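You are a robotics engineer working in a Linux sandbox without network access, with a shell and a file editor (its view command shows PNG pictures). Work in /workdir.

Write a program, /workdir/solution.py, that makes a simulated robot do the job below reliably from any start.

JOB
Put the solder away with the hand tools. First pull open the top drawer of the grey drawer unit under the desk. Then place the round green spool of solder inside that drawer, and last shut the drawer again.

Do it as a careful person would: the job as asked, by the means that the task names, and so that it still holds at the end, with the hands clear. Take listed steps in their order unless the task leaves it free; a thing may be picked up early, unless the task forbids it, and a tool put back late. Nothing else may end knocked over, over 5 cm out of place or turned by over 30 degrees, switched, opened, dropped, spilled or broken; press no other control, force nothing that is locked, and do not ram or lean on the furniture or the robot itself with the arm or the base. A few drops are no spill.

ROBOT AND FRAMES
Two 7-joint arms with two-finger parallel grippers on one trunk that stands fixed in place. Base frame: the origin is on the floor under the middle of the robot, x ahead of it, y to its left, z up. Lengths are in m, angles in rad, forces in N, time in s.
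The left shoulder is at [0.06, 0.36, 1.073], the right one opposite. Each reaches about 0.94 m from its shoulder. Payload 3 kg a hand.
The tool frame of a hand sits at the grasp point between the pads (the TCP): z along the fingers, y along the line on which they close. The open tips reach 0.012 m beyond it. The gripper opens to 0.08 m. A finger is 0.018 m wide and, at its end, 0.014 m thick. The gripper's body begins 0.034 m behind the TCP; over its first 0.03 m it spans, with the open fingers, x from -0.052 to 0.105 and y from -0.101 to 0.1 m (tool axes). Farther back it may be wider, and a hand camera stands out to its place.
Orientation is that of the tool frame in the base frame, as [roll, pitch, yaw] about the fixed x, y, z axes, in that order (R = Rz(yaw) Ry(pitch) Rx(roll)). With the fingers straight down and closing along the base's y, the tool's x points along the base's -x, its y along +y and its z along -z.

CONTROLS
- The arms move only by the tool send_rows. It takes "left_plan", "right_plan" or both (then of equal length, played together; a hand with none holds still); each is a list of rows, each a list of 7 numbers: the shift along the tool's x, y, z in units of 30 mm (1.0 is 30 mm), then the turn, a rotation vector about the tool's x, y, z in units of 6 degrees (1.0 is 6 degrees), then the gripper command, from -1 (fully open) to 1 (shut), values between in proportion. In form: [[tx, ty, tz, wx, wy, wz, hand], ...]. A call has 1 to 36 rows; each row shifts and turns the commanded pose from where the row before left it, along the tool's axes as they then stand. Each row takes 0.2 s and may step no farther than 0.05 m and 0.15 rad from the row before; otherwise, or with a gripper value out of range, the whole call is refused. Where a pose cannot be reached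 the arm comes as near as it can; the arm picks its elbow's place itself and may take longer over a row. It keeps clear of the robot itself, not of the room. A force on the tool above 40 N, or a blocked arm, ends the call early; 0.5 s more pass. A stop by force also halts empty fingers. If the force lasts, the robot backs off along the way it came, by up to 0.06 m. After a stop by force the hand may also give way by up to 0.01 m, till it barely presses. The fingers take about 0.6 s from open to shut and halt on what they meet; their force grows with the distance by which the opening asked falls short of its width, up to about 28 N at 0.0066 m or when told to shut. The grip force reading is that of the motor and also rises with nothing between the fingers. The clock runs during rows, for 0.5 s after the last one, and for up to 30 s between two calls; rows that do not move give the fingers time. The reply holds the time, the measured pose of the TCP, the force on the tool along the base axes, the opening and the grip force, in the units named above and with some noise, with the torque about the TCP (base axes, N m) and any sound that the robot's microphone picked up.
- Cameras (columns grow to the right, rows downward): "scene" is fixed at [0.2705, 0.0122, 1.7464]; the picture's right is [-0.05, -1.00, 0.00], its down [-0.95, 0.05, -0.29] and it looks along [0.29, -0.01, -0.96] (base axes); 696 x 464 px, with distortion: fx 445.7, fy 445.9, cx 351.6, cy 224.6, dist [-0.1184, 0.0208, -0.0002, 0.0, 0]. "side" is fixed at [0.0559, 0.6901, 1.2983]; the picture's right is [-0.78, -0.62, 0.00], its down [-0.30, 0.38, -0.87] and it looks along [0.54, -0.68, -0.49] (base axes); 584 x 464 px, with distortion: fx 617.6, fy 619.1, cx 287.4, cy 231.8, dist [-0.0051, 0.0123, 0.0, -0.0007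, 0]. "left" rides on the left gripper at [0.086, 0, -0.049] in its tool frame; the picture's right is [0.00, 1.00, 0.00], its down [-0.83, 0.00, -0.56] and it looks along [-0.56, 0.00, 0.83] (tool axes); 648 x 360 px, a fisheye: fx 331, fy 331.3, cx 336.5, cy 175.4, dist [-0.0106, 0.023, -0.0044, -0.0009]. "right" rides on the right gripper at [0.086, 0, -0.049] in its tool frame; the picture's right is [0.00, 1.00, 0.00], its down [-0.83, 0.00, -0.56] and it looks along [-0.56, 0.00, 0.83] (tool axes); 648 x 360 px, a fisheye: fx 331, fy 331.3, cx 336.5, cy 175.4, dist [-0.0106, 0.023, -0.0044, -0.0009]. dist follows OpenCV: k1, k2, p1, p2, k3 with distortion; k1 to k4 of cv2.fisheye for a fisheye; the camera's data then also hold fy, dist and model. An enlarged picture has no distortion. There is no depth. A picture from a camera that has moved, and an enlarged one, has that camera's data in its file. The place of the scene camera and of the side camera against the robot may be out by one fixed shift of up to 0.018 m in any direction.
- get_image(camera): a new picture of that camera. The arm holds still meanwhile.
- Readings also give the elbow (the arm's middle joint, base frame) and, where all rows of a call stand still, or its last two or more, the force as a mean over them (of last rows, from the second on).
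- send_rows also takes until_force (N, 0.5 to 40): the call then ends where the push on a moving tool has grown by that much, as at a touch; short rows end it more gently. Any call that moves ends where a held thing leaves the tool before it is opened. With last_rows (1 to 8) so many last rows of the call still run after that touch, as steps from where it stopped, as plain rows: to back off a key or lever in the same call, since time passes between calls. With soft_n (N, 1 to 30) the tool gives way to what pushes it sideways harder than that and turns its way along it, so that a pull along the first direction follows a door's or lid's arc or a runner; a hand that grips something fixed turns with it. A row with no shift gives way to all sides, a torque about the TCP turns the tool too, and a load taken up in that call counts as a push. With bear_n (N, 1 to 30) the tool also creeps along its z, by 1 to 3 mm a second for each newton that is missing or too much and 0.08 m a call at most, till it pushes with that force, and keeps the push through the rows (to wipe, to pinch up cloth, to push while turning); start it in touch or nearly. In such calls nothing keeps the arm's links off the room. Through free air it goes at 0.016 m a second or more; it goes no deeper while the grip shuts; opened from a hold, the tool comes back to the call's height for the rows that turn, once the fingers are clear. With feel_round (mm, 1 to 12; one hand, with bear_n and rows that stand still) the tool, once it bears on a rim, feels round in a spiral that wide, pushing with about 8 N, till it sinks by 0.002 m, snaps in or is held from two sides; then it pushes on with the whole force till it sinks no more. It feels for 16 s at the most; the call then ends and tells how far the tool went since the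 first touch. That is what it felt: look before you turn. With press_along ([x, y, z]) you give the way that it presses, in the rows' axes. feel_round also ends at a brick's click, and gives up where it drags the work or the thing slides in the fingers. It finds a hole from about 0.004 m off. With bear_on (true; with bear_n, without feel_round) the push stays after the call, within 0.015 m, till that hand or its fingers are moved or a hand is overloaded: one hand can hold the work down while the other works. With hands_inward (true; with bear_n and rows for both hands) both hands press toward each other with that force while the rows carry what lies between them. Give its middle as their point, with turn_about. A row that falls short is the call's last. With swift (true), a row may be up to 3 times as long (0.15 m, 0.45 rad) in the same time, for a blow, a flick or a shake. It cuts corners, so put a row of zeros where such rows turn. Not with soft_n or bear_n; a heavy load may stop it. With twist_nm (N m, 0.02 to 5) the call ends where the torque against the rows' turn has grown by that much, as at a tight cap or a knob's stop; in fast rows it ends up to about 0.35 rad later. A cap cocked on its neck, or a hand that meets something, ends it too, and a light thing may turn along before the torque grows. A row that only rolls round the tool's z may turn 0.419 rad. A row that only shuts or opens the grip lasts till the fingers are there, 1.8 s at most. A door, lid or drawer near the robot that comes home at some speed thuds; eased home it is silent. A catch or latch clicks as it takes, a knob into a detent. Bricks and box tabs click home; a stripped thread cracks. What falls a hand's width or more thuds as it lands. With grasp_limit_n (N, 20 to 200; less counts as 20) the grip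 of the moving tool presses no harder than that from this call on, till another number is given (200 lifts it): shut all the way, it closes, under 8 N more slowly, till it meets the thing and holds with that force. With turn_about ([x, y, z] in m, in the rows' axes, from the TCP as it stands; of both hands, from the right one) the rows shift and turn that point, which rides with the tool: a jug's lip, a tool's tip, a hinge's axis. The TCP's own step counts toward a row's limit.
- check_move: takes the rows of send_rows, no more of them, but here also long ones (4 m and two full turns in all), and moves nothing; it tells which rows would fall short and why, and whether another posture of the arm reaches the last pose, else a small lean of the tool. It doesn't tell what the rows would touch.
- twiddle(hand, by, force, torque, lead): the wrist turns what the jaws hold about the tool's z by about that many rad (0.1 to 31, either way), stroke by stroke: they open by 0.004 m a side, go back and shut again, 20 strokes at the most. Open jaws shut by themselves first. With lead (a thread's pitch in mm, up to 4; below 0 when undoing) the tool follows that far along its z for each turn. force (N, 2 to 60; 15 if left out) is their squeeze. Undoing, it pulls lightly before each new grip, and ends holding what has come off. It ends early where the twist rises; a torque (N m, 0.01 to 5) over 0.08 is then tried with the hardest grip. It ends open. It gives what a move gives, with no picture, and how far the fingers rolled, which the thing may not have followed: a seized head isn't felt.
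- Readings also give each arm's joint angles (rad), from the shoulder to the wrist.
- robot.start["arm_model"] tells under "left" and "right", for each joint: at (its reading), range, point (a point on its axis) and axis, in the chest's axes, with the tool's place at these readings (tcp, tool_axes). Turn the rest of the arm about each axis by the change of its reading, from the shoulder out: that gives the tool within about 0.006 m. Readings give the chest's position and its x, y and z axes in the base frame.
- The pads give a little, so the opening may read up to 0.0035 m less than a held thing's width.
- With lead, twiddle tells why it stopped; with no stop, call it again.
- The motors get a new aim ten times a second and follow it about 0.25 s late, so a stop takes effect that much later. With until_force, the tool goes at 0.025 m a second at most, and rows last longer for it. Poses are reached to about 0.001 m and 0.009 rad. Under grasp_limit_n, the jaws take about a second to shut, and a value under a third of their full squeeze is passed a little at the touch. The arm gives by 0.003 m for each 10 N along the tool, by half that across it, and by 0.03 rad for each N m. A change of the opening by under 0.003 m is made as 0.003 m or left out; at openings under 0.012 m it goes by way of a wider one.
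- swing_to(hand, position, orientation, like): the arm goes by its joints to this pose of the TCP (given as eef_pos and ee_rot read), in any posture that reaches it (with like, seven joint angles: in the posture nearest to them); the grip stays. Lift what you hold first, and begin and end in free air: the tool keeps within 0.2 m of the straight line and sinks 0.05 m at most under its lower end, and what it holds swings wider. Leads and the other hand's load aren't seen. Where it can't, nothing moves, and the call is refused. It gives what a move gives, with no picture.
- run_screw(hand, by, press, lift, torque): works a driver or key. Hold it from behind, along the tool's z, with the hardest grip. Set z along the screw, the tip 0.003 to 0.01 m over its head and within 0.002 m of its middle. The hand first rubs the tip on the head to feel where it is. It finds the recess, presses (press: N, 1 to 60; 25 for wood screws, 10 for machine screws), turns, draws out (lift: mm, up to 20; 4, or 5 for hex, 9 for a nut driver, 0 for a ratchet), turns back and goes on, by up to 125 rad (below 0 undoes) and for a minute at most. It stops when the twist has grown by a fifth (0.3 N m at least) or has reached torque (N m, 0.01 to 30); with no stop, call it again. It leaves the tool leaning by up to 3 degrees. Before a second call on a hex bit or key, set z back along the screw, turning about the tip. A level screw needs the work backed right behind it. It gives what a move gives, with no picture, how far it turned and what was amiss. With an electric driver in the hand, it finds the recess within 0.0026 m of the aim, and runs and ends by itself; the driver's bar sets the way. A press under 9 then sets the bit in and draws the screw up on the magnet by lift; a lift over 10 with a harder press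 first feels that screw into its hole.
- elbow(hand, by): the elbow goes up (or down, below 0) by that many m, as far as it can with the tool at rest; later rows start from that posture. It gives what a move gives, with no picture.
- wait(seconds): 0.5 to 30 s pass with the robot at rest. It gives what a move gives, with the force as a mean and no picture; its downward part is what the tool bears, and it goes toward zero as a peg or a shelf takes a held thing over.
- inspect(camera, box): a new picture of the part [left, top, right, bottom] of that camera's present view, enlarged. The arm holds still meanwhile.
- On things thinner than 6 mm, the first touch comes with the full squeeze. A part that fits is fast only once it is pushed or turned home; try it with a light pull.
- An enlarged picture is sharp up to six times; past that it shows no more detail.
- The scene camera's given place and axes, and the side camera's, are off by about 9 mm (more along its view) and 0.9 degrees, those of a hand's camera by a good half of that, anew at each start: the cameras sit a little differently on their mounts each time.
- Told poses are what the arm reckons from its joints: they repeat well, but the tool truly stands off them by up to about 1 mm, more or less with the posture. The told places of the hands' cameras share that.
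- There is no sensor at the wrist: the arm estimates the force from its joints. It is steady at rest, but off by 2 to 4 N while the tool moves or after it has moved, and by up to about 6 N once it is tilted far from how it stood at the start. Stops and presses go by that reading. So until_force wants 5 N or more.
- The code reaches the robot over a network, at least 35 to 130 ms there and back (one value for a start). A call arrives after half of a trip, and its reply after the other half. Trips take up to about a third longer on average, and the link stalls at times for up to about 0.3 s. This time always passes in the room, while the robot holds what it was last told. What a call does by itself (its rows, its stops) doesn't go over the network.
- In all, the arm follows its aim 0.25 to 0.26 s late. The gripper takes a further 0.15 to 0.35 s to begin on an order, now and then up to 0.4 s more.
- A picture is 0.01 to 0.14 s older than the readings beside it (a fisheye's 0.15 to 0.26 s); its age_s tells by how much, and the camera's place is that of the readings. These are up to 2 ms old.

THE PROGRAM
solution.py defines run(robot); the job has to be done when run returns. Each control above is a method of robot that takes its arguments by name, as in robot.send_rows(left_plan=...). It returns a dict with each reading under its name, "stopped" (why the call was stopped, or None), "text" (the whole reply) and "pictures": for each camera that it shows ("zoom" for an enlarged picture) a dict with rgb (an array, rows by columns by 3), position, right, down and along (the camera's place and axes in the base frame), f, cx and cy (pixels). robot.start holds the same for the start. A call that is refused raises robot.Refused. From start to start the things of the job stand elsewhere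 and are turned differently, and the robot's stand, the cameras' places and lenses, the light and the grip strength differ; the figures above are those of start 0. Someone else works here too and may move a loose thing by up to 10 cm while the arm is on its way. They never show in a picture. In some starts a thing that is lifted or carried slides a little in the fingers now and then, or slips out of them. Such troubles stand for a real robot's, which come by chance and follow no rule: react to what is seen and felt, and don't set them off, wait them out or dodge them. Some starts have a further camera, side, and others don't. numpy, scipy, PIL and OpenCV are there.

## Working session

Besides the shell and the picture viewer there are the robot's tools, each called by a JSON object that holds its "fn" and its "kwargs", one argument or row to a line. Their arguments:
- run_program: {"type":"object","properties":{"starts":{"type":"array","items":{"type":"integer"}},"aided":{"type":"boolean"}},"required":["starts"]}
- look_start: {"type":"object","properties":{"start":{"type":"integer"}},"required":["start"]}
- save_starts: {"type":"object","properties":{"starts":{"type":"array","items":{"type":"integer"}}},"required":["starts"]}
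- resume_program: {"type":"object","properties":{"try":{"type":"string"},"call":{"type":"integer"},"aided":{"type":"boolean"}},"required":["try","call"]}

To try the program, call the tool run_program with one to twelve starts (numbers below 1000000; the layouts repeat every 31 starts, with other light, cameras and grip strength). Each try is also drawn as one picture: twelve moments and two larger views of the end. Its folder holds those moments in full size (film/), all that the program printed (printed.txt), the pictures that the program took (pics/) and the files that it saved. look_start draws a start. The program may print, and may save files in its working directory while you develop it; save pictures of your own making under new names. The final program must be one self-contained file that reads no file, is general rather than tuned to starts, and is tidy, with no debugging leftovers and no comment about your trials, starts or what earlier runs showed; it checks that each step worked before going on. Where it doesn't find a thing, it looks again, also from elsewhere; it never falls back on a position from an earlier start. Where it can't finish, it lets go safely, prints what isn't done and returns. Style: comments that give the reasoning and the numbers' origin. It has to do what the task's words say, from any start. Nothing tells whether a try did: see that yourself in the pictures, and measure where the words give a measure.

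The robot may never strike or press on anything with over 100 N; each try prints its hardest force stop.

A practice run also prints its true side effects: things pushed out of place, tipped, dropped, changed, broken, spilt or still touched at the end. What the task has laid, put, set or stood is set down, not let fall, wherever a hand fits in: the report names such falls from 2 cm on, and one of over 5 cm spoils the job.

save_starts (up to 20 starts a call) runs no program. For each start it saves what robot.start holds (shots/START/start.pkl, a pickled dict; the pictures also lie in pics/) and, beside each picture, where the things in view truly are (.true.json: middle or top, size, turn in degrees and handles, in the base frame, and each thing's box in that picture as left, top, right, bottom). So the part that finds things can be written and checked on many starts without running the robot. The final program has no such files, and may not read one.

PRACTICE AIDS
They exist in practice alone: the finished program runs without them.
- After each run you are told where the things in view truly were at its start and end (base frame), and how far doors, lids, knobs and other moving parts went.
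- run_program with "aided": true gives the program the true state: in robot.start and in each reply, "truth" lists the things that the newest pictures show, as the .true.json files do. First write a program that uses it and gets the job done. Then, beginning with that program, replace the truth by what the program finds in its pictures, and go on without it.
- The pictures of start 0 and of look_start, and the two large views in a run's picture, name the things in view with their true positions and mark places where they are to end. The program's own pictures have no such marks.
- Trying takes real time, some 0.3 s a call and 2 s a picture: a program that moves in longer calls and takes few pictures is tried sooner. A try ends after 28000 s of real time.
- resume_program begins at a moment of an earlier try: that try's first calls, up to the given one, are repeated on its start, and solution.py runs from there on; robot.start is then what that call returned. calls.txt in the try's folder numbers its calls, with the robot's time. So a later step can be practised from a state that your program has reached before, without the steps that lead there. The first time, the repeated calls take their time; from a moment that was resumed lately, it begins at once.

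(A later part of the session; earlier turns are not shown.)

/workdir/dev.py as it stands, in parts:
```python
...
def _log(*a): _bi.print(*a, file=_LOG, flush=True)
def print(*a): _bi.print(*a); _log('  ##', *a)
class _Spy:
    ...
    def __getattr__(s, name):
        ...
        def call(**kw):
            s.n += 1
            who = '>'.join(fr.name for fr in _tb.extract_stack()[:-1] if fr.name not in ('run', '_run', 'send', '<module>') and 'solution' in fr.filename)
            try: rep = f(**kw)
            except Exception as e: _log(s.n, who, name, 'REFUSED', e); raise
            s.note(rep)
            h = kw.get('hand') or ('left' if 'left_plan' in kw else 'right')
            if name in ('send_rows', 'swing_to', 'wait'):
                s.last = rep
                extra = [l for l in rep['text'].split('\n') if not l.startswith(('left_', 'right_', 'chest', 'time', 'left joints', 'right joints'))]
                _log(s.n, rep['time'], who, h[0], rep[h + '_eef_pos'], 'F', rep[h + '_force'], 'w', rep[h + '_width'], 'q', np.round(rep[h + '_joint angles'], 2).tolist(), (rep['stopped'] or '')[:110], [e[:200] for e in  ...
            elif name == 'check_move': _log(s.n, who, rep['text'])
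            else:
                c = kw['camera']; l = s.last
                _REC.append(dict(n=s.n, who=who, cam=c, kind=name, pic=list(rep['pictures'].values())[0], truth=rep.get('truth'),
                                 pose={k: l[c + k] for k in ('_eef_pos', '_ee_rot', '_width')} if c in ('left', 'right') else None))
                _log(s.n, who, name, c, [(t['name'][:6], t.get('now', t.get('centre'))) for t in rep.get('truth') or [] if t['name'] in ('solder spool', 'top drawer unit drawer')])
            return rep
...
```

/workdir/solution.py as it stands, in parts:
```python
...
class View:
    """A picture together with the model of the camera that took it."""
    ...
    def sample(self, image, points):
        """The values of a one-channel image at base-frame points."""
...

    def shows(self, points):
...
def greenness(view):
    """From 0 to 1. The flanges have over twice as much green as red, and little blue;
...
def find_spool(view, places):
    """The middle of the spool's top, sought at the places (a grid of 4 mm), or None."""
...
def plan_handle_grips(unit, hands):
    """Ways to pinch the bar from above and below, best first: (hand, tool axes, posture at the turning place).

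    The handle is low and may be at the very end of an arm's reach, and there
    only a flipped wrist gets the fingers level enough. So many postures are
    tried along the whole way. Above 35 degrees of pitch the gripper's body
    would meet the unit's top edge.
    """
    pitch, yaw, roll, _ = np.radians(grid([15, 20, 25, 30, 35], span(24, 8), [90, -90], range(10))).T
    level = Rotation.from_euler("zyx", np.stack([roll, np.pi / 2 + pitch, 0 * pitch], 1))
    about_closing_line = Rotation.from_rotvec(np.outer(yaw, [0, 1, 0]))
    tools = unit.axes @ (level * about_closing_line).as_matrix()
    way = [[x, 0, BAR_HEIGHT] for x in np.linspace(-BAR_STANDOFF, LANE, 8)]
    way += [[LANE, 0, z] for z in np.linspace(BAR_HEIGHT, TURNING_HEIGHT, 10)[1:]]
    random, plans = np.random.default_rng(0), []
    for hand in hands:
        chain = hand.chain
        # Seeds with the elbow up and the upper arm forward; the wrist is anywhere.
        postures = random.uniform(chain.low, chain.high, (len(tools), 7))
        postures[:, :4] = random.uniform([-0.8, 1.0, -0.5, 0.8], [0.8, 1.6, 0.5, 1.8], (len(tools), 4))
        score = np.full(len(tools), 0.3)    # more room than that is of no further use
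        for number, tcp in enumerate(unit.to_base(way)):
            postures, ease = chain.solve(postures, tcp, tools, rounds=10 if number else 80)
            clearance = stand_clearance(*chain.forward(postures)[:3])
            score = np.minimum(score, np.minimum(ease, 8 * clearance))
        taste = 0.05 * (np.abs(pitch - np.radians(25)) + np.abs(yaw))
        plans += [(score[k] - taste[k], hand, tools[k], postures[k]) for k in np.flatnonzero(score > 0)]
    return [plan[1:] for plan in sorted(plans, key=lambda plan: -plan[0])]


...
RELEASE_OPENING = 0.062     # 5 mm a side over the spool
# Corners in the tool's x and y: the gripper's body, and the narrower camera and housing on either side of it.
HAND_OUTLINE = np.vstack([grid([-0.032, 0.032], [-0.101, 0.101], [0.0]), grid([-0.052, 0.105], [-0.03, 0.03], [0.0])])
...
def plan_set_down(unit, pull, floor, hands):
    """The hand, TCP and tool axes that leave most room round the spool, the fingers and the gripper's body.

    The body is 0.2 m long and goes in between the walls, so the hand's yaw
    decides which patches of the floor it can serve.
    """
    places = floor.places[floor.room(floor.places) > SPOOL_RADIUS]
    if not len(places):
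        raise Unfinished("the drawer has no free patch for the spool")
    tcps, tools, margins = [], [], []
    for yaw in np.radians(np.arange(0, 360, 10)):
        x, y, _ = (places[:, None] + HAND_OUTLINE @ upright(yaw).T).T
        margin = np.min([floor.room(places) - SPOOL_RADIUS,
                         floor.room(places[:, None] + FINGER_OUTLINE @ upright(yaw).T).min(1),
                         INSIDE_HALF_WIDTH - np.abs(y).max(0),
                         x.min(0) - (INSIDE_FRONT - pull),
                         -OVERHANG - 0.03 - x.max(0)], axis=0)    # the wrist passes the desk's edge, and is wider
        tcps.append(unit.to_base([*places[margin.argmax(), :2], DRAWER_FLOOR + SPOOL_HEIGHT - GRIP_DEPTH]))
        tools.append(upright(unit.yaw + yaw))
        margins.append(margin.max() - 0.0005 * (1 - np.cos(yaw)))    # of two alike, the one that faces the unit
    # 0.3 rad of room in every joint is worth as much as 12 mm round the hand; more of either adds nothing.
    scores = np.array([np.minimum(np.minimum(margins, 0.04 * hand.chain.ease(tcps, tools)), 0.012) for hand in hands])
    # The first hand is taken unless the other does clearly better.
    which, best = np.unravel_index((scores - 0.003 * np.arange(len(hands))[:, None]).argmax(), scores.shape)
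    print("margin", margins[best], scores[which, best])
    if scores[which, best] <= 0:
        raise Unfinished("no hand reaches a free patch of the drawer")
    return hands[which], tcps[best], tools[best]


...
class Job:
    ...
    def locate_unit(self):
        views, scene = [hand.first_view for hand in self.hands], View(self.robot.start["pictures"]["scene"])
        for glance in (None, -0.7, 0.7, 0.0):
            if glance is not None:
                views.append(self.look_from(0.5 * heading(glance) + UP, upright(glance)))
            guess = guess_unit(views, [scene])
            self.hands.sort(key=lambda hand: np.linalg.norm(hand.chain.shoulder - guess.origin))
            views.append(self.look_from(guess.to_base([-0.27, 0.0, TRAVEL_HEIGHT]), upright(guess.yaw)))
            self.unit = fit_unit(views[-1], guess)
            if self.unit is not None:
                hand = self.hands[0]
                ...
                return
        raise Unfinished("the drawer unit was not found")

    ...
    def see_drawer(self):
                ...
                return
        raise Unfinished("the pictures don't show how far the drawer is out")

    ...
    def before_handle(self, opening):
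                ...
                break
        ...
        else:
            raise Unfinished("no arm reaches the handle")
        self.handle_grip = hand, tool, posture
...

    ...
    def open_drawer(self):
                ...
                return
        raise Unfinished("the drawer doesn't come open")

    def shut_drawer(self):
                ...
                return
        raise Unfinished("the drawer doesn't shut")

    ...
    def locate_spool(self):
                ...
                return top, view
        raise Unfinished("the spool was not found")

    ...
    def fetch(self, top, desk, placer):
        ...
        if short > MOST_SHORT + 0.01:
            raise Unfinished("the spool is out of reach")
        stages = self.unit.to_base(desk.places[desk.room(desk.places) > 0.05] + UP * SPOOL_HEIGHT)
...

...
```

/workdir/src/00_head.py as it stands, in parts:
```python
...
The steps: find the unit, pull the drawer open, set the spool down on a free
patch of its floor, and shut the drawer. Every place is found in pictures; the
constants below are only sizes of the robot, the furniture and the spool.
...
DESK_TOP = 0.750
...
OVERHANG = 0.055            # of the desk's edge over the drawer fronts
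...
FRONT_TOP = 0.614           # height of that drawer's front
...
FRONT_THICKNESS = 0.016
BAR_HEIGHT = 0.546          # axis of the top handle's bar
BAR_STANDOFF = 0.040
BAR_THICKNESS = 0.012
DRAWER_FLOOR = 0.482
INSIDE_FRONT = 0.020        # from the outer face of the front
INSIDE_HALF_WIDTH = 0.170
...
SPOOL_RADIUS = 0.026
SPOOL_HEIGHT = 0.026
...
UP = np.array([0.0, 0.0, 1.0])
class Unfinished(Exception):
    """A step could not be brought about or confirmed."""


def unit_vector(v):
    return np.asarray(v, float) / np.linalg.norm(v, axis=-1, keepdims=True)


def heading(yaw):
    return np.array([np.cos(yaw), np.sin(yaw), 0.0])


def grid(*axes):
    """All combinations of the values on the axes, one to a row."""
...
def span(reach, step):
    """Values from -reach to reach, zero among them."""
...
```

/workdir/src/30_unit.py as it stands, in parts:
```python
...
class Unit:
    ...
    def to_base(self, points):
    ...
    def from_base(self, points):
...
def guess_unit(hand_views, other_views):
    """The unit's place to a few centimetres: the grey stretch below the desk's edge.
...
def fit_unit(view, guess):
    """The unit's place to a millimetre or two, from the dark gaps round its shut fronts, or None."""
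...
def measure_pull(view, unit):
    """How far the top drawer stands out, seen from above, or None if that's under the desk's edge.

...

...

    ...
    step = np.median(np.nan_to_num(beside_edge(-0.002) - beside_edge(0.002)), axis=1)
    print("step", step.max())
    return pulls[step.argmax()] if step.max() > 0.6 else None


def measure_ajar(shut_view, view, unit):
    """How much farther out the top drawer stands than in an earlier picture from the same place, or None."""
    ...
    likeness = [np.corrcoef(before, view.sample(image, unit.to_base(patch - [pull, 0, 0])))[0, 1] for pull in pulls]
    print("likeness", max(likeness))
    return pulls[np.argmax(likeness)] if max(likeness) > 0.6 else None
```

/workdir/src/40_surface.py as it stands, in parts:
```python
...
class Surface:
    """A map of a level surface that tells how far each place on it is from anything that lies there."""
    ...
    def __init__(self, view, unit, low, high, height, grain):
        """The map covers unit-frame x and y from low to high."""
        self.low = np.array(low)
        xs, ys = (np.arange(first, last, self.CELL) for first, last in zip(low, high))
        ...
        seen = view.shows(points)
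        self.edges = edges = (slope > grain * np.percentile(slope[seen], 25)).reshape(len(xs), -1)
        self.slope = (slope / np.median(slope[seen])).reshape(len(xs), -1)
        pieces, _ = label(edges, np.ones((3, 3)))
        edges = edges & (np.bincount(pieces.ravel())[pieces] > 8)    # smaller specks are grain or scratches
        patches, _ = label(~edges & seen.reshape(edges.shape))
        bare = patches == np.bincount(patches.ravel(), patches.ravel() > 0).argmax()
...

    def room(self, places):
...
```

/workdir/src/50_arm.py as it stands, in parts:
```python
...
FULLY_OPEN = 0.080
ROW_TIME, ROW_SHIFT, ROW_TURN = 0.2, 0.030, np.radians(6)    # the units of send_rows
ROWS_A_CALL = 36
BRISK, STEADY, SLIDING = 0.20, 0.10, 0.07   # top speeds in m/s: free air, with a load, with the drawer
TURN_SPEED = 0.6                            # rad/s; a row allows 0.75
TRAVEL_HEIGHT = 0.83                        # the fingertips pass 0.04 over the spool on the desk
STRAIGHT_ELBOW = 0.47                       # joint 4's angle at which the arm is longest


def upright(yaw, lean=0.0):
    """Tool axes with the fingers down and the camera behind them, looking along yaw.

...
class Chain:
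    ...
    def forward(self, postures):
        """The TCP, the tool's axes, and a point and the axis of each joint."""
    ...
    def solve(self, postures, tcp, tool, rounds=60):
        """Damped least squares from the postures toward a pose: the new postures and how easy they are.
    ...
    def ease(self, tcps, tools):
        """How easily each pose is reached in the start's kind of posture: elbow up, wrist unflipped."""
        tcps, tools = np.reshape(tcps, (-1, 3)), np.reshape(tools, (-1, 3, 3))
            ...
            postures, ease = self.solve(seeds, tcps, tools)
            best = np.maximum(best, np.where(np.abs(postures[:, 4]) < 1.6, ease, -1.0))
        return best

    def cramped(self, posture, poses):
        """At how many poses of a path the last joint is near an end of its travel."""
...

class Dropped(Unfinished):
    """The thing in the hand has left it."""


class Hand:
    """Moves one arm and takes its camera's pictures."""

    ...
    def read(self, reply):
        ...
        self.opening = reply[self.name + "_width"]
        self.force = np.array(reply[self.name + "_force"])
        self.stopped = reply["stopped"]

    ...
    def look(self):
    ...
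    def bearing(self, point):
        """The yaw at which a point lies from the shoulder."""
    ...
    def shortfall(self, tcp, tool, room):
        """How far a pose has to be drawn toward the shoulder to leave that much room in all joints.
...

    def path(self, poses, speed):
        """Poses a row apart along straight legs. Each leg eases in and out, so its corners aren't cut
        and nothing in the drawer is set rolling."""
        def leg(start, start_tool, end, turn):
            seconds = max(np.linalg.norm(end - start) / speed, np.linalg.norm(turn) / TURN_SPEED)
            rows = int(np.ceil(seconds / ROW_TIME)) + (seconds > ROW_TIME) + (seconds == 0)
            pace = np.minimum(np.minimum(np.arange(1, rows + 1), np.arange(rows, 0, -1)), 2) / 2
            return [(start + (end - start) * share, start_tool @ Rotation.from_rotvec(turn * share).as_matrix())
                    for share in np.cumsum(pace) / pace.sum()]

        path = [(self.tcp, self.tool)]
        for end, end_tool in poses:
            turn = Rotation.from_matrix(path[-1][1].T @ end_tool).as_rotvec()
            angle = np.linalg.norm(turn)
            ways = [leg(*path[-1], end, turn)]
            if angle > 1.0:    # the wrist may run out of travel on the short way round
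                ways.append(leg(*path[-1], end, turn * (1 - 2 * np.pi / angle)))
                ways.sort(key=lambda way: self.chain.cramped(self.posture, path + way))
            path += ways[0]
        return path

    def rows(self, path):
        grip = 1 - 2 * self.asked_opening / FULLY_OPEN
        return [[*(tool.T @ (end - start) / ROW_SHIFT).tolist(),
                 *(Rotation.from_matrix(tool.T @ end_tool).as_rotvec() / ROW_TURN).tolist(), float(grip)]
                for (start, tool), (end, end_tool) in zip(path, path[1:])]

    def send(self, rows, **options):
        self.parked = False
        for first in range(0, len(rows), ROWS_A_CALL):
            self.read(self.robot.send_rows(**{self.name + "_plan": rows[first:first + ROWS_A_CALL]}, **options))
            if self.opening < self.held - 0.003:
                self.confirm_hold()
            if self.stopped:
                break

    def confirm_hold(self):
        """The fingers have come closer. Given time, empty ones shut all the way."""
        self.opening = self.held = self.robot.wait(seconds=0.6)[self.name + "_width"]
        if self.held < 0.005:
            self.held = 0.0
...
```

```bash
cd /workdir && mkdir -p old && cp -r src old/src_ctx2 && python3 - <<'E'
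import re
def sub(path, old, new, count=1):
    s=open(path).read()
    assert s.count(old)>=1, (path, old)
    open(path,'w').write(s.replace(old,new,count))

sub('src/00_head.py','''    """A step could not be brought about or confirmed."""
''','''    """A step could not be brought about or confirmed."""


class Blocked(Unfinished):
    """A hand didn't get where it was sent."""


class Dropped(Unfinished):
    """The thing in a hand has left it."""
''')
sub('src/30_unit.py','''    print("step", step.max())
    return pulls[step.argmax()] if step.max() > 0.6 else None
''','''    # Steel is four times as bright as the inside or more; half of that step, on the log scale, will do.
    return pulls[step.argmax()] if step.max() > 0.6 else None
''')
sub('src/30_unit.py','''    print("likeness", max(likeness))
''','')
sub('src/40_surface.py','''        """The map covers unit-frame x and y from low to high."""
''','''        """The map covers unit-frame x and y from low to high. The bare surface's own pattern and
        the camera's noise may be grain times as steep as its calmest quarter."""
''')
sub('src/40_surface.py','''        self.edges = edges = (slope''','''        edges = (slope''')
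sub('src/40_surface.py','''        self.slope = (slope / np.median(slope[seen])).reshape(len(xs), -1)
''','')
sub('src/40_surface.py','''        patches, _ = label(~edges''','''        # The largest patch is the surface itself; the others are the insides of things.
        patches, _ = label(~edges''')

p='src/50_arm.py'
sub(p,'''BRISK, STEADY, SLIDING = 0.20, 0.10, 0.07   # top speeds in m/s: free air, with a load, with the drawer
TURN_SPEED = 0.6                            # rad/s; a row allows 0.75
TRAVEL_HEIGHT = 0.83                        # the fingertips pass 0.04 over the spool on the desk
STRAIGHT_ELBOW = 0.47                       # joint 4's angle at which the arm is longest
''','''BRISK, STEADY, SLIDING = 0.20, 0.10, 0.07   # top speeds in m/s: free air, with a load, with the drawer
GENTLE, CREEP = 0.02, 0.01                  # toward a touch: a stop acts 0.25 s late, so 5 or 2.5 mm on
TURN_SPEED = 0.6                            # rad/s; a row allows 0.75
TRAVEL_HEIGHT = 0.83                        # the fingertips pass 0.04 over the spool on the desk
TURNING_HEIGHT = 0.95                       # a swing sinks by 0.05 at most, and the hand reaches 0.11 aside
STRAIGHT_ELBOW = 0.47                       # joint 4's angle at which the arm is longest
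FLIPPED = 1.6                               # joint 5 is past a quarter turn: the wrist bends the other way
''')
sub(p,'''"""How easily each pose is reached in the start's kind of posture: elbow up, wrist unflipped."""''',
      '''"""How easily each pose is reached in the home kind of posture: elbow up, wrist not flipped."""''')
sub(p,'np.abs(postures[:, 4]) < 1.6','np.abs(postures[:, 4]) < FLIPPED')
sub(p,'''class Dropped(Unfinished):
    """The thing in the hand has left it."""


''','')
s=open(p).read()
a=s.index('    def path(self, poses, speed):')
s=s[:a]+'''    def path(self, poses, speed):
        """Poses a row apart along straight legs. Each leg eases in and out, so its corners aren't cut
        and nothing in the drawer is set rolling."""
        def leg(start, start_tool, end, turn):
            seconds = max(np.linalg.norm(end - start) / speed, np.linalg.norm(turn) / TURN_SPEED)
            rows = int(np.ceil(seconds / ROW_TIME)) + (seconds > ROW_TIME) + (seconds == 0)
            pace = np.minimum(np.minimum(np.arange(1, rows + 1), np.arange(rows, 0, -1)), 2) / 2
            return [(start + (end - start) * share, start_tool @ Rotation.from_rotvec(turn * share).as_matrix())
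                    for share in np.cumsum(pace) / pace.sum()]

        path = [(self.tcp, self.tool)]
        for end, end_tool in poses:
            turn = Rotation.from_matrix(path[-1][1].T @ end_tool).as_rotvec()
            angle = np.linalg.norm(turn)
            ways = [leg(*path[-1], end, turn)]
            if angle > 1.0:    # the wrist may run out of travel on the short way round
                ways.append(leg(*path[-1], end, turn * (1 - 2 * np.pi / angle)))
                ways.sort(key=lambda way: self.chain.cramped(self.posture, path + way))
            path += ways[0]
        return path[1:]

    def plan(self, path):
        """The argument of send_rows that leads from the present pose through the path."""
        grip = float(1 - 2 * self.asked_opening / FULLY_OPEN)
        rows = [[*(tool.T @ (end - start) / ROW_SHIFT).tolist(),
                 *(Rotation.from_matrix(tool.T @ end_tool).as_rotvec() / ROW_TURN).tolist(), grip]
                for (start, tool), (end, end_tool) in zip([(self.tcp, self.tool), *path], path)]
        return {self.name + "_plan": rows}

    def is_at(self, tcp, tool):
        # Several times the 1 mm and 0.009 rad to which poses are reached.
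        return (np.linalg.norm(tcp - self.tcp) < 0.005
                and Rotation.from_matrix(self.tool.T @ tool).magnitude() < 0.04)

    def follow(self, path, **options):
        """Sends a path in as many calls as it takes, but no farther once the hand is off it."""
        self.parked = False
        for first in range(0, len(path), ROWS_A_CALL):
            part = path[first:first + ROWS_A_CALL]
            self.read(self.robot.send_rows(**self.plan(part), **options))
            if self.opening < self.held - 0.003:    # about what the pads give
                self.confirm_hold()
            if self.stopped or not self.is_at(*part[-1]):
                break

    def confirm_hold(self):
        """The fingers have come closer. Empty ones shut all the way within 0.6 s."""
        self.opening = self.held = self.robot.wait(seconds=0.6)[self.name + "_width"]
        if self.held < 0.005:
            self.held = 0.0
            raise Dropped(f"the {self.name} hand lost its hold")

    def can_follow(self, *poses):
        """Asks the robot, which also knows its own body's shape."""
        return "fall short" not in self.robot.check_move(**self.plan(poses))["text"]

    def glide(self, *poses, speed=BRISK):
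        """Goes through the poses, and makes sure that it got to the last."""
        for way in (poses, poses[-1:]):
            self.follow(self.path(way, speed))
            if self.is_at(*poses[-1]):
                return
            if self.stopped or np.linalg.norm(poses[-1][0] - self.tcp) > 0.02:
                break    # only a small remainder is safe to make good in a straight line
        raise Blocked(f"the {self.name} hand fell short of its aim ({self.stopped or 'out of reach'})")

    def shift(self, by):
        self.glide((self.tcp + by, self.tool), speed=STEADY)

    def feel(self, tcp, force, speed=GENTLE):
        """Goes slowly toward a place till the push has grown by force. Tells whether it ended early."""
        self.follow(self.path([(tcp, self.tool)], speed), until_force=force)
        return bool(self.stopped)

    def swing(self, tcp, tool, posture):
        self.parked = False
        self.read(self.robot.swing_to(hand=self.name, position=tcp.tolist(), like=posture.tolist(),
                                      orientation=Rotation.from_matrix(tool).as_euler("xyz").tolist()))
        if not self.is_at(tcp, tool):
            raise Blocked(f"the {self.name} arm could not change its posture ({self.stopped})")

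    def unflip(self):
        """A leaning hand may pass a straight wrist and come out flipped; only a swing undoes that.
        Tells whether there was need."""
        if abs(self.posture[4]) < FLIPPED:
            return False
        with suppress(Blocked):    # the height is what matters, and is checked next
            self.shift(UP * max(TURNING_HEIGHT - self.tcp[2], 0.0))
        if self.tcp[2] < TURNING_HEIGHT - 0.03:
            raise Blocked(f"the {self.name} arm has no room to turn its wrist back")
        yaw = self.bearing(self.tcp)
        middle_reach = self.chain.shoulder + 0.6 * heading(yaw)
        self.swing(np.append(middle_reach[:2], TURNING_HEIGHT), upright(yaw), self.chain.home)
        return True

    def travel(self, tcp, tool):
        """Straight up to a free height, across, and straight down."""
        def go():
            here, there = (np.append(place[:2], max(place[2], TRAVEL_HEIGHT)) for place in (self.tcp, tcp))
            self.glide((here, self.tool), (there, tool), (tcp, tool))

        self.unflip()
        try:
            go()
        except Blocked:
            if not self.unflip():
                raise
            go()

    def set_opening(self, opening, **options):
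        self.held = 0.0
        if opening != self.asked_opening:
            self.asked_opening = opening
            self.follow([(self.tcp, self.tool)] * 2, **options)

    def grip(self, least, most, squeeze):
        """Shuts the fingers and tells whether they have met something of that width."""
        self.set_opening(0.0, grasp_limit_n=squeeze)
        self.held = self.opening if least < self.opening < most else 0.0
        return self.held > 0


'''
s=s.replace('''        self.force = np.array(reply[self.name + "_force"])
''','')
open(p,'w').write(s)
E
cat > src/60_plan.py <<'E'
# ---------------------------------------------------------------- reaching the handle

FIRST_PULL = 0.16     # by the handle: about as far as the wrist can come back before it meets the robot's stand
FULL_PULL = 0.37      # of the runners' 0.415, so the drawer never hits their stop
LAST_PUSH = 0.12      # what is left for the handle when shutting: an upright hand still clears the desk's edge
LANE = -0.245         # unit-frame x where the hand goes up and down, clear of the handle after the first pull


def bar(unit, pull):
    return unit.to_base([-BAR_STANDOFF - pull, 0.0, BAR_HEIGHT])


def stand_clearance(tcps, tools, points):
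    """From the wrist, as three balls of 0.06 radius, to the plate that carries the arms.

    The plate's front edge is at x = 0.16, from 0.68 to 0.74 high (triangulated).
    """
    balls = np.stack([tcps - 0.25 * tools[..., 2], points[:, 4], (points[:, 3] + 3 * points[:, 4]) / 4], 1)
    ahead, aside = balls[..., 0] - 0.16, np.abs(balls[..., 2] - 0.71) - 0.03
    return np.hypot(np.maximum(ahead, 0), np.maximum(aside, 0)).min(1) - 0.06


def plan_handle_grips(unit, hands):
    """Ways to pinch the bar from above and below, best first: (hand, tool axes, posture at the turning place).

    The handle is low and may be at the very end of an arm's reach, and there
    only a flipped wrist gets the fingers level enough. So many postures are
    tried along the whole way. Above 35 degrees of pitch the gripper's body
    would meet the unit's top edge.
    """
    pitch, yaw, roll, _ = np.radians(grid([15, 20, 25, 30, 35], span(24, 8), [90, -90], range(10))).T
    level = Rotation.from_euler("zyx", np.stack([roll, np.pi / 2 + pitch, 0 * pitch], 1))
    about_closing_line = Rotation.from_rotvec(np.outer(yaw, [0, 1, 0]))
    tools = unit.axes @ (level * about_closing_line).as_matrix()
    way = [[x, 0, BAR_HEIGHT] for x in np.linspace(-BAR_STANDOFF, LANE, 8)]
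    way += [[LANE, 0, z] for z in np.linspace(BAR_HEIGHT, TURNING_HEIGHT, 10)[1:]]
    random, plans = np.random.default_rng(0), []
    for hand in hands:
        chain = hand.chain
        # Ten seeds a pose, with the elbow up and the upper arm forward; the wrist is anywhere.
        postures = random.uniform(chain.low, chain.high, (len(tools), 7))
        postures[:, :4] = random.uniform([-0.8, 1.0, -0.5, 0.8], [0.8, 1.6, 0.5, 1.8], (len(tools), 4))
        score = np.full(len(tools), 0.3)    # more room than 0.3 rad, or 4 cm to the stand, is of no further use
        for number, tcp in enumerate(unit.to_base(way)):
            postures, ease = chain.solve(postures, tcp, tools, rounds=10 if number else 80)
            clearance = stand_clearance(*chain.forward(postures)[:3])
            score = np.minimum(score, np.minimum(ease, 8 * clearance))
        # Of those with room to spare, the one squarest to the bar and midway in pitch.
        taste = 0.05 * (np.abs(pitch - np.radians(25)) + np.abs(yaw))
        plans += [(score[k] - taste[k], hand, tools[k], postures[k]) for k in np.flatnonzero(score > 0)]
    return [plan[1:] for plan in sorted(plans, key=lambda plan: -plan[0])]


# ---------------------------------------------------------------- taking and setting down the spool

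GRIP_DEPTH = 0.005          # of the TCP under the spool's top, which puts the upper flange on the pads
RELEASE_OPENING = 0.062     # 5 mm a side over the spool
JOINT_ROOM = 0.08           # rad; covers the 6 mm by which the arm's model may be out
# How far short of the spool's middle a fully stretched arm may grip: the fingertips, 0.012 beyond
# the TCP, then still meet the rim where it is too near parallel to squeeze out.
MOST_SHORT = 0.024
# Corners in the tool's x and y: the gripper's body, and the narrower camera and housing on either side of it.
HAND_OUTLINE = np.vstack([grid([-0.032, 0.032], [-0.101, 0.101], [0.0]), grid([-0.052, 0.105], [-0.03, 0.03], [0.0])])
FINGER_OUTLINE = grid(span(0.009, 0.009), np.array([-1, 1]) * (RELEASE_OPENING / 2 + 0.014), [0.0])


def plan_set_down(unit, pull, floor, hands):
    """The hand, TCP and tool axes that leave most room round the spool, the fingers and the gripper's body.
    None if there is no room.

    The body is 0.2 m long and goes in between the walls, so the hand's yaw
    decides which patches of the floor it can serve.
    """
    places = floor.places[floor.room(floor.places) > SPOOL_RADIUS]
    if not len(places):
        return None
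    tcps, tools, margins = [], [], []
    for yaw in np.radians(np.arange(0, 360, 10)):
        x, y, _ = (places[:, None] + HAND_OUTLINE @ upright(yaw).T).T
        margin = np.min([floor.room(places) - SPOOL_RADIUS,
                         floor.room(places[:, None] + FINGER_OUTLINE @ upright(yaw).T).min(1),
                         INSIDE_HALF_WIDTH - np.abs(y).max(0),
                         x.min(0) - (INSIDE_FRONT - pull),
                         -OVERHANG - 0.03 - x.max(0)], axis=0)    # the wrist passes the desk's edge, and is wider
        tcps.append(unit.to_base([*places[margin.argmax(), :2], DRAWER_FLOOR + SPOOL_HEIGHT - GRIP_DEPTH]))
        tools.append(upright(unit.yaw + yaw))
        margins.append(margin.max() - 0.0005 * (1 - np.cos(yaw)))    # of two alike, the one that faces the unit
    # 0.3 rad of room in every joint is worth as much as 12 mm round the hand; more of either adds nothing.
    scores = np.array([np.minimum(np.minimum(margins, 0.04 * hand.chain.ease(tcps, tools)), 0.012) for hand in hands])
    # The first hand is taken unless the other does clearly better.
    which, best = np.unravel_index((scores - 0.003 * np.arange(len(hands))[:, None]).argmax(), scores.shape)
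    return (hands[which], tcps[best], tools[best]) if scores[which, best] > 0 else None


def grasp_pose(top, yaw, lean):
    """A leaning hand has its camera on the upper side. It grips higher if its body, which begins
    0.034 behind the TCP and stands out 0.052 below it, would come within 5 mm of the desk."""
    lowest = top[2] - SPOOL_HEIGHT + 0.005 + 0.052 * np.sin(lean) - 0.034 * np.cos(lean)
    tcp = np.append(top[:2], max(top[2] - GRIP_DEPTH, lowest))
    return tcp, upright(yaw + np.pi, -lean) if lean else upright(yaw)


def grasp_shortfall(hand, top, lean):
    """By how much a hand fails to reach the spool with a centimetre to spare."""
    yaw = hand.bearing(top)
    return hand.shortfall(*grasp_pose(top + 0.01 * heading(yaw), yaw, lean), JOINT_ROOM)


def plan_stopover(unit, desk, top, fetcher, lean, placer):
    """A bare place on the desk, near the spool, that one hand reaches leaning and the other upright."""
    # 0.05 holds the open fingers. Every 97th cell gives places about 2 cm apart.
    tops = unit.to_base(desk.places[desk.room(desk.places) > 0.05][::97] + UP * SPOOL_HEIGHT)
    ease = np.full(len(tops), 0.5)    # some 3 cm of reach to spare; more isn't worth a longer carry
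    for hand, hand_lean in ((fetcher, lean), (placer, 0.0)) if len(tops) else ():
        tcps, tools = zip(*(grasp_pose(place, hand.bearing(place), hand_lean) for place in tops))
        ease = np.minimum(ease, hand.chain.ease(tcps, tools))
    if not np.any(ease > JOINT_ROOM):
        raise Unfinished("the desk has no bare place in reach")
    return tops[np.where(ease > JOINT_ROOM, ease - np.linalg.norm(tops - top, axis=1), -np.inf).argmax()]


E
cat > src/70_job.py <<'E'
# ---------------------------------------------------------------- the job

HANDLE_OPENING = 0.036    # 12 mm over and under the bar, and still narrow enough for the gap behind it
FINGERTIP = 0.012         # beyond the TCP
TAKE_UP = 0.006           # the slow end of a move onto the drawer; its place is known to half of that
SHUT = 0.003              # what the pictures can tell from quite shut
CARRY_LIFT = 0.025        # over the desk, which clears a cable or a board
HOVER = 0.045             # from here the camera sees the whole spool, and the fingertips are still well over it
TOUCH, BUMP = 6, 10       # N; the force reading itself wanders by up to 4 N in a move


class Job:
    def __init__(self, robot):
        self.robot = robot
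        self.hands = [Hand(robot, "left"), Hand(robot, "right")]    # the one at work comes first
        self.unit = None
        self.pull = 0.0            # how far the drawer stands out
        self.survey = None         # the hand, its pose and its picture of the shut fronts
        self.drawer_view = None    # the latest picture into the drawer
        self.handle_grip = None
        self.taken_from = None     # the pose in which the spool was gripped
        self.twists = itertools.cycle([0.0, 0.7, -0.7])
        self.twist = next(self.twists)    # of the upright grip about the round spool

    # ---- sharing the room between the arms

    def park(self, hand):
        """High up and to its own side, where it is out of the other's way and clear of all furniture."""
        if not hand.parked:
            hand.travel(hand.chain.shoulder * [0, 1.2, 0] + [0.40, 0.0, 1.02], upright(0.0))
            hand.parked = True

    def use(self, hand):
        self.hands.sort(key=lambda other: other is not hand)
        self.park(self.hands[1])
        return hand

    def handiest(self, *poses):
        """The hand at work if it reaches all the poses, or else the one that comes nearer to that."""
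        tcps, tools = zip(*poses)
        return self.use(max(self.hands, key=lambda hand: min(hand.chain.ease(tcps, tools).min(), JOINT_ROOM)))

    def look_from(self, tcp, tool):
        """A picture from a pose, or from as near to it as a hand gets."""
        hand = self.handiest((tcp, tool))
        hand.travel(tcp - min(hand.shortfall(tcp, tool, JOINT_ROOM), 0.2) * heading(hand.bearing(tcp)), tool)
        hand.set_opening(FULLY_OPEN)
        return hand.look()

    # ---- seeing the drawer

    def locate_unit(self):
        """Guesses from all pictures so far and goes for a close look; if that fails, it glances round first."""
        views, scene = [hand.first_view for hand in self.hands], View(self.robot.start["pictures"]["scene"])
        for glance in (None, -0.7, 0.7, 0.0):
            if glance is not None:
                views.append(self.look_from(0.5 * heading(glance) + UP, upright(glance)))
            guess = guess_unit(views, [scene])
            self.hands.sort(key=lambda hand: np.linalg.norm(hand.chain.shoulder - guess.origin))
            # From 0.27 before the fronts, the camera sees them all past the desk's edge.
            views.append(self.look_from(guess.to_base([-0.27, 0.0, TRAVEL_HEIGHT]), upright(guess.yaw)))
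            self.unit = fit_unit(views[-1], guess)
            if self.unit is not None:
                hand = self.hands[0]
                self.survey = hand, (hand.tcp, hand.tool), views[-1]
                return
        raise Unfinished("the drawer unit was not found")

    def look_at_fronts(self):
        hand, pose, shut_view = self.survey
        self.use(hand).travel(*pose)
        hand.set_opening(FULLY_OPEN)
        return measure_ajar(shut_view, hand.look(), self.unit)

    def look_into_drawer(self, pull):
        """From over the front. The farther out it is, the more steeply the camera looks down on the floor."""
        share = np.interp(pull, [FIRST_PULL, FULL_PULL], [0, 1])
        tcp = self.unit.to_base([0.07 * share - pull, 0.0, TRAVEL_HEIGHT - 0.05 * share])
        self.drawer_view = self.look_from(tcp, upright(self.unit.yaw, -0.2 * share))
        return measure_pull(self.drawer_view, self.unit)

    def see_drawer(self):
        """Measures the pull, looking first where the front should be and then everywhere else."""
        for expected in (self.pull, FIRST_PULL, 0.0, FULL_PULL):
            hidden_by_desk = expected < OVERHANG + INSIDE_FRONT
            pull = self.look_at_fronts() if hidden_by_desk else self.look_into_drawer(expected)
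            if pull is not None:
                self.pull = pull
                return
        raise Unfinished("the pictures don't show how far the drawer is out")

    # ---- moving the drawer

    @contextmanager
    def before_handle(self, opening):
        """Brings a hand down the lane to face the handle, and takes it out the same way whatever happens there."""
        turning, lane = self.unit.to_base([[LANE, 0.0, TURNING_HEIGHT], [LANE, 0.0, BAR_HEIGHT]])
        grips = [self.handle_grip] if self.handle_grip else plan_handle_grips(self.unit, self.hands)[:6]
        for hand, tool, posture in grips:
            self.use(hand).travel(turning, upright(hand.bearing(turning)))
            usual = turning, hand.tool, hand.posture
            hand.set_opening(opening)
            with suppress(self.robot.Refused):
                hand.swing(turning, tool, posture)
                if hand.can_follow((lane, tool), (bar(self.unit, 0.002), tool), (lane, tool), (turning, tool)):
                    break
                hand.swing(*usual)
        else:
            raise Unfinished("no arm reaches the handle")
        self.handle_grip = hand, tool, posture
        hand.glide((lane, tool))
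        try:
            with suppress(Blocked, Dropped):    # the look that follows tells what is left to do
                yield hand, tool
        finally:
            hand.set_opening(opening)
            hand.glide((lane, tool), speed=STEADY)
            hand.glide((turning, tool))
            hand.swing(*usual)

    def pull_handle(self):
        with self.before_handle(HANDLE_OPENING) as (hand, tool):
            hand.glide((bar(self.unit, self.pull + 0.03), tool))
            hand.feel(bar(self.unit, self.pull), BUMP)
            # The lightest squeeze is plenty for the runners, and doesn't wrench a bar that sits off the middle.
            if hand.grip(BAR_THICKNESS - 0.004, BAR_THICKNESS + 0.004, 20):
                hand.glide((bar(self.unit, FIRST_PULL), tool), speed=SLIDING)
                self.pull = FIRST_PULL

    def push_handle(self):
        """With shut fingers on the bar, and the last 2 cm by feel, so the drawer is eased home."""
        with self.before_handle(0.0) as (hand, tool):
            def on_bar(pull):
                return bar(self.unit, pull) - tool[:, 2] * (FINGERTIP + BAR_THICKNESS / 2), tool

            hand.glide(on_bar(self.pull + 0.015), speed=STEADY)
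            if self.pull > 0.03:
                hand.glide(on_bar(self.pull - TAKE_UP), speed=GENTLE)
                hand.glide(on_bar(0.02), speed=SLIDING)
            hand.feel(on_bar(-0.008)[0], 2 * TOUCH, CREEP)    # twice a touch overcomes the runners and the catch
            self.pull = 0.0

    def slide_drawer(self, goal):
        """Moves the drawer from above, with shut fingers behind or before the top of its front.

        A hand on the handle would back into the robot's stand before the drawer is open.
        """
        def at_front(pull, height=FRONT_TOP - 0.008):
            # Near the desk the hand leans back, to keep its wrist off the edge.
            lean = np.radians(np.interp(pull, [FIRST_PULL, FULL_PULL], [15, 0]))
            return self.unit.to_base([touching - pull, 0.0, height]), upright(self.unit.yaw, lean)

        way = np.sign(goal - self.pull)
        touching = FRONT_THICKNESS + 0.009 if way > 0 else -FINGERTIP    # a finger is 0.018 wide
        beside = self.pull - way * 0.015
        hand = self.handiest(at_front(beside), at_front(goal))
        hand.set_opening(0.0)
        with suppress(Blocked):    # the look that follows tells what is left to do
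            hand.travel(*at_front(beside, FRONT_TOP + 0.03))
            if not hand.feel(at_front(beside)[0], BUMP):
                # Met at sliding speed, the drawer's mass would give the fingers a blow.
                hand.glide(at_front(self.pull + way * TAKE_UP), speed=GENTLE)
                hand.glide(at_front(goal), speed=SLIDING)
                hand.glide(at_front(goal - way * 0.015))
                self.pull = goal

    def open_drawer(self):
        self.locate_unit()
        for _ in range(6):
            if self.pull < FIRST_PULL - 0.02:    # the fingers don't fit in between the desk and the front yet
                self.pull_handle()
            else:
                self.slide_drawer(FULL_PULL)
            self.see_drawer()
            if self.pull > FULL_PULL - 0.02:
                return
        raise Unfinished("the drawer doesn't come open")

    def shut_drawer(self):
        for _ in range(6):
            if self.pull > FIRST_PULL:
                self.slide_drawer(LAST_PUSH)
            else:
                self.push_handle()
            self.see_drawer()
            if self.pull < SHUT:
                return
        raise Unfinished("the drawer doesn't shut")

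    # ---- seeing the spool

    def spool_on_desk(self, view):
        """Searches as much of the desk as the arms could reach, and more."""
        places = grid(np.arange(-OVERHANG - 0.015, 0.6, 0.004), span(0.8, 0.004), [DESK_TOP + SPOOL_HEIGHT])
        return find_spool(view, self.unit.to_base(places))

    def locate_spool(self):
        """Looks over the desk's edge, first above the unit and then to either side; a look covers some 0.6 m."""
        for along_desk in (-0.05, -0.25, 0.25, 0.55):
            view = self.look_from(self.unit.to_base([-0.04, along_desk, TURNING_HEIGHT]), upright(self.unit.yaw, 0.1))
            top = self.spool_on_desk(view)
            if top is not None:
                return top, view
        raise Unfinished("the spool was not found")

    def green_in_drawer(self):
        """The area that is green within the drawer's walls. It tells of the spool however that lies."""
        view, step = self.drawer_view, 0.002
        places = grid(np.arange(-self.pull, 0.05, step), span(INSIDE_HALF_WIDTH, step), [DRAWER_FLOOR + SPOOL_HEIGHT])
        places = self.unit.to_base(places)
        return (view.sample(greenness(view), places) * view.shows(places)).sum() * step ** 2

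    def find_room(self, top):
        """The hand that is to set the spool down, and its pose. The one nearer the spool is preferred."""
        hands = sorted(self.hands, key=lambda hand: np.linalg.norm(hand.chain.shoulder - top))
        for grain in (3.0, 4.0, 5.5):    # the lining is plain, but a dark picture is grainy
            floor = Surface(self.drawer_view, self.unit, (INSIDE_FRONT - self.pull, -INSIDE_HALF_WIDTH),
                            (-OVERHANG, INSIDE_HALF_WIDTH), DRAWER_FLOOR + 0.004, grain)    # at the tools' mid height
            plan = plan_set_down(self.unit, self.pull, floor, hands)
            if plan is not None:
                return plan
        raise Unfinished("no hand reaches a free patch of the drawer")

    # ---- moving the spool

    def pick(self, hand, top, lean):
        """Grips the spool across its flanges and lifts it. Tells whether that came about.

        Someone may move the spool meanwhile, so the hand only goes down once a
        picture from right above shows it between the fingers.
        """
        def aim():
            tcp, tool = grasp_pose(top, yaw, lean)
            short = hand.shortfall(tcp, tool, JOINT_ROOM)
            return tcp - min(short, MOST_SHORT) * heading(hand.bearing(top)), tool, short

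        yaw = hand.bearing(top) + (0.0 if lean else self.twist)
        self.use(hand).set_opening(FULLY_OPEN)
        tcp, tool, _ = aim()
        hand.travel(tcp - tool[:, 2] * 0.12, tool)    # a wide view, in case it has been moved
        for _ in range(4):
            top = self.spool_on_desk(hand.look())
            if top is None:
                return False
            tcp, tool, short = aim()
            if short > (MOST_SHORT if lean else 0.004):
                return False
            if hand.is_at(tcp - tool[:, 2] * HOVER, tool):
                break
            hand.glide((tcp - tool[:, 2] * HOVER, tool), speed=STEADY)
        else:
            return False
        if hand.feel(tcp, BUMP):
            self.twist = next(self.twists)    # a finger came down on something; next time they go elsewhere
        elif hand.grip(1.5 * SPOOL_RADIUS, 2 * SPOOL_RADIUS + 0.004, 200):
            self.taken_from = hand.tcp, tool
            # Held off its middle, the spool would swing down if it were lifted, so then it only skims the desk.
            hand.shift(UP * (CARRY_LIFT if short < 0.007 else 0.002))
            return True
        hand.set_opening(FULLY_OPEN)
        hand.shift(-tool[:, 2] * HOVER)
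        return False

    def set_down(self, hand, tcp):
        """Opens the fingers only once the spool stands, which may be early or late if it has slid in them."""
        def stands():
            # It can't have slid by more than its own height; a touch above that is the hand's.
            return hand.stopped and hand.tcp[2] < tcp[2] + SPOOL_HEIGHT

        hand.feel(tcp - UP * 0.015, TOUCH)    # deep enough for the fingertips themselves to touch
        if not stands():
            hand.feel(tcp - UP * 0.015, BUMP)    # in case that was only the reading's wander
        if not stands():
            raise Blocked("the spool didn't come to stand")
        hand.set_opening(RELEASE_OPENING)
        hand.shift(-hand.tool[:, 2] * HOVER)

    def put_back(self):
        """If a move has failed with the spool in hand, it goes back to where it stood."""
        hand = self.hands[0]
        if hand.held:
            tcp, tool = self.taken_from
            with suppress(Dropped):
                hand.travel(tcp + UP * CARRY_LIFT, tool)
                self.set_down(hand, tcp)

    def fetch(self, top, view, placer):
        """Brings the spool nearer. A leaning hand reaches up to 0.09 farther, but doesn't fit into the drawer."""
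        options = [(max(grasp_shortfall(hand, top, lean), 0.0), lean, hand is not placer, hand)
                   for hand in self.hands for lean in np.radians([15, 25, 35, 45])]
        short, lean, _, hand = min(options, key=lambda option: option[:3])
        if short > MOST_SHORT + 0.01:
            raise Unfinished("the spool is out of reach")
        # The desk's wood grain is about twice as strong as what the drawer's lining shows.
        desk = Surface(view, self.unit, (-OVERHANG, -0.28), (0.2, 0.28), DESK_TOP, 6.5)
        stopover = plan_stopover(self.unit, desk, top, hand, lean, placer)
        if self.pick(hand, top, lean):
            tcp, tool = grasp_pose(stopover, hand.bearing(stopover), lean)
            hand.glide((np.append(tcp[:2], hand.tcp[2]), tool), speed=STEADY)
            self.set_down(hand, tcp)

    def carry_spool(self):
        """One leg of the spool's way: into the drawer if an upright hand reaches it, or else nearer."""
        top, view = self.locate_spool()
        hand, spot, tool = self.find_room(top)
        if grasp_shortfall(hand, top, 0.0) > 0:
            self.fetch(top, view, hand)
        elif self.pick(hand, top, 0.0):
            # It leaves the desk in line with its place, so it is never over the floor.
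            edge = self.unit.to_base([-OVERHANG + 0.03, self.unit.from_base(spot)[1], hand.tcp[2]])
            # The gripper's body is still above the walls at 0.10; from there on it goes by feel.
            hand.glide((edge, tool), (np.append(spot[:2], edge[2]), tool), (spot + UP * 0.10, tool), speed=STEADY)
            self.set_down(hand, spot)

    def stow_spool(self):
        green_before = self.green_in_drawer()
        for _ in range(10):
            with suppress(Blocked, Dropped):    # the next round finds the spool anew, wherever it has come to lie
                self.carry_spool()
            self.put_back()
            self.see_drawer()
            if self.green_in_drawer() > green_before + 0.0003:    # what the two rims show, edge on
                return
        raise Unfinished("the spool didn't get into the drawer")

    def clear_hands(self):
        for hand in self.hands:
            self.park(hand)


def run(robot):
    job = Job(robot)
    steps = [("open the top drawer", job.open_drawer), ("put the spool in it", job.stow_spool),
             ("shut the drawer", job.shut_drawer), ("take the hands away", job.clear_hands)]
    for number, (_, step) in enumerate(steps):
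        try:
            step()
        except (Unfinished, robot.Refused) as reason:
            with suppress(Unfinished, robot.Refused):
                job.put_back()
            print(f"Not done: {'; '.join(name for name, _ in steps[number:])}. Reason: {reason}.")
            return
    print("Done: the spool is in the top drawer, and the drawer is shut.")
E
sed -i "s/'run', '_run', 'send', '<module>'/'run', '_run', 'follow', 'go', '<module>'/" dev.py
cat >> dev.py <<'E'

def _wrap(name):
    f = globals()[name]
    def g(*a, **k):
        r = f(*a, **k)
        _log('  ##', name, (r[0].name, r[1]) if name == 'plan_set_down' and r else r)
        return r
    globals()[name] = g
for _n in ('measure_pull', 'measure_ajar', 'find_spool', 'plan_set_down', 'plan_stopover'): _wrap(_n)
_g = Job.green_in_drawer
def _g2(s):
    r = _g(s); _log('  ## green', r * 1e4); return r
Job.green_in_drawer = _g2
_i = Unfinished.__init__
def _i2(s, *a): _log('  !!', type(s).__name__, *a); _i(s, *a)
Unfinished.__init__ = _i2
E
cat src/*.py dev.py > solution.py && python3 -m pyflakes solution.py; awk 'length>120{print FILENAME": "FNR}' src/*.py; python3 -c "import solution" ; rm -f dev.log
```

```text
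python3.13: No module named pyflakes
```

```bash
cd /workdir && python3 - <<'E'
p='src/70_job.py'
s=open(p).read()
a=s.index('        def stands():'); b=s.index('        hand.set_opening(RELEASE_OPENING)')
s=s[:a]+'''        # A touch that comes early may be only the reading's wander, so it is tried again more firmly. The
        # spool can't have slid by more than its own height; a touch above that is the hand's.
        for force, early in ((TOUCH, 0.005), (BUMP, SPOOL_HEIGHT)):
            # The aim is deep enough for the fingertips themselves to touch.
            if hand.feel(tcp - UP * 0.015, force) and hand.tcp[2] < tcp[2] + early:
                break
        else:
            raise Blocked("the spool didn't come to stand")
'''+s[b:]
open(p,'w').write(s)
E
cat src/*.py dev.py > solution.py; python3 -c "import solution" ; rm -f dev.log
```

```text
(no output)
```

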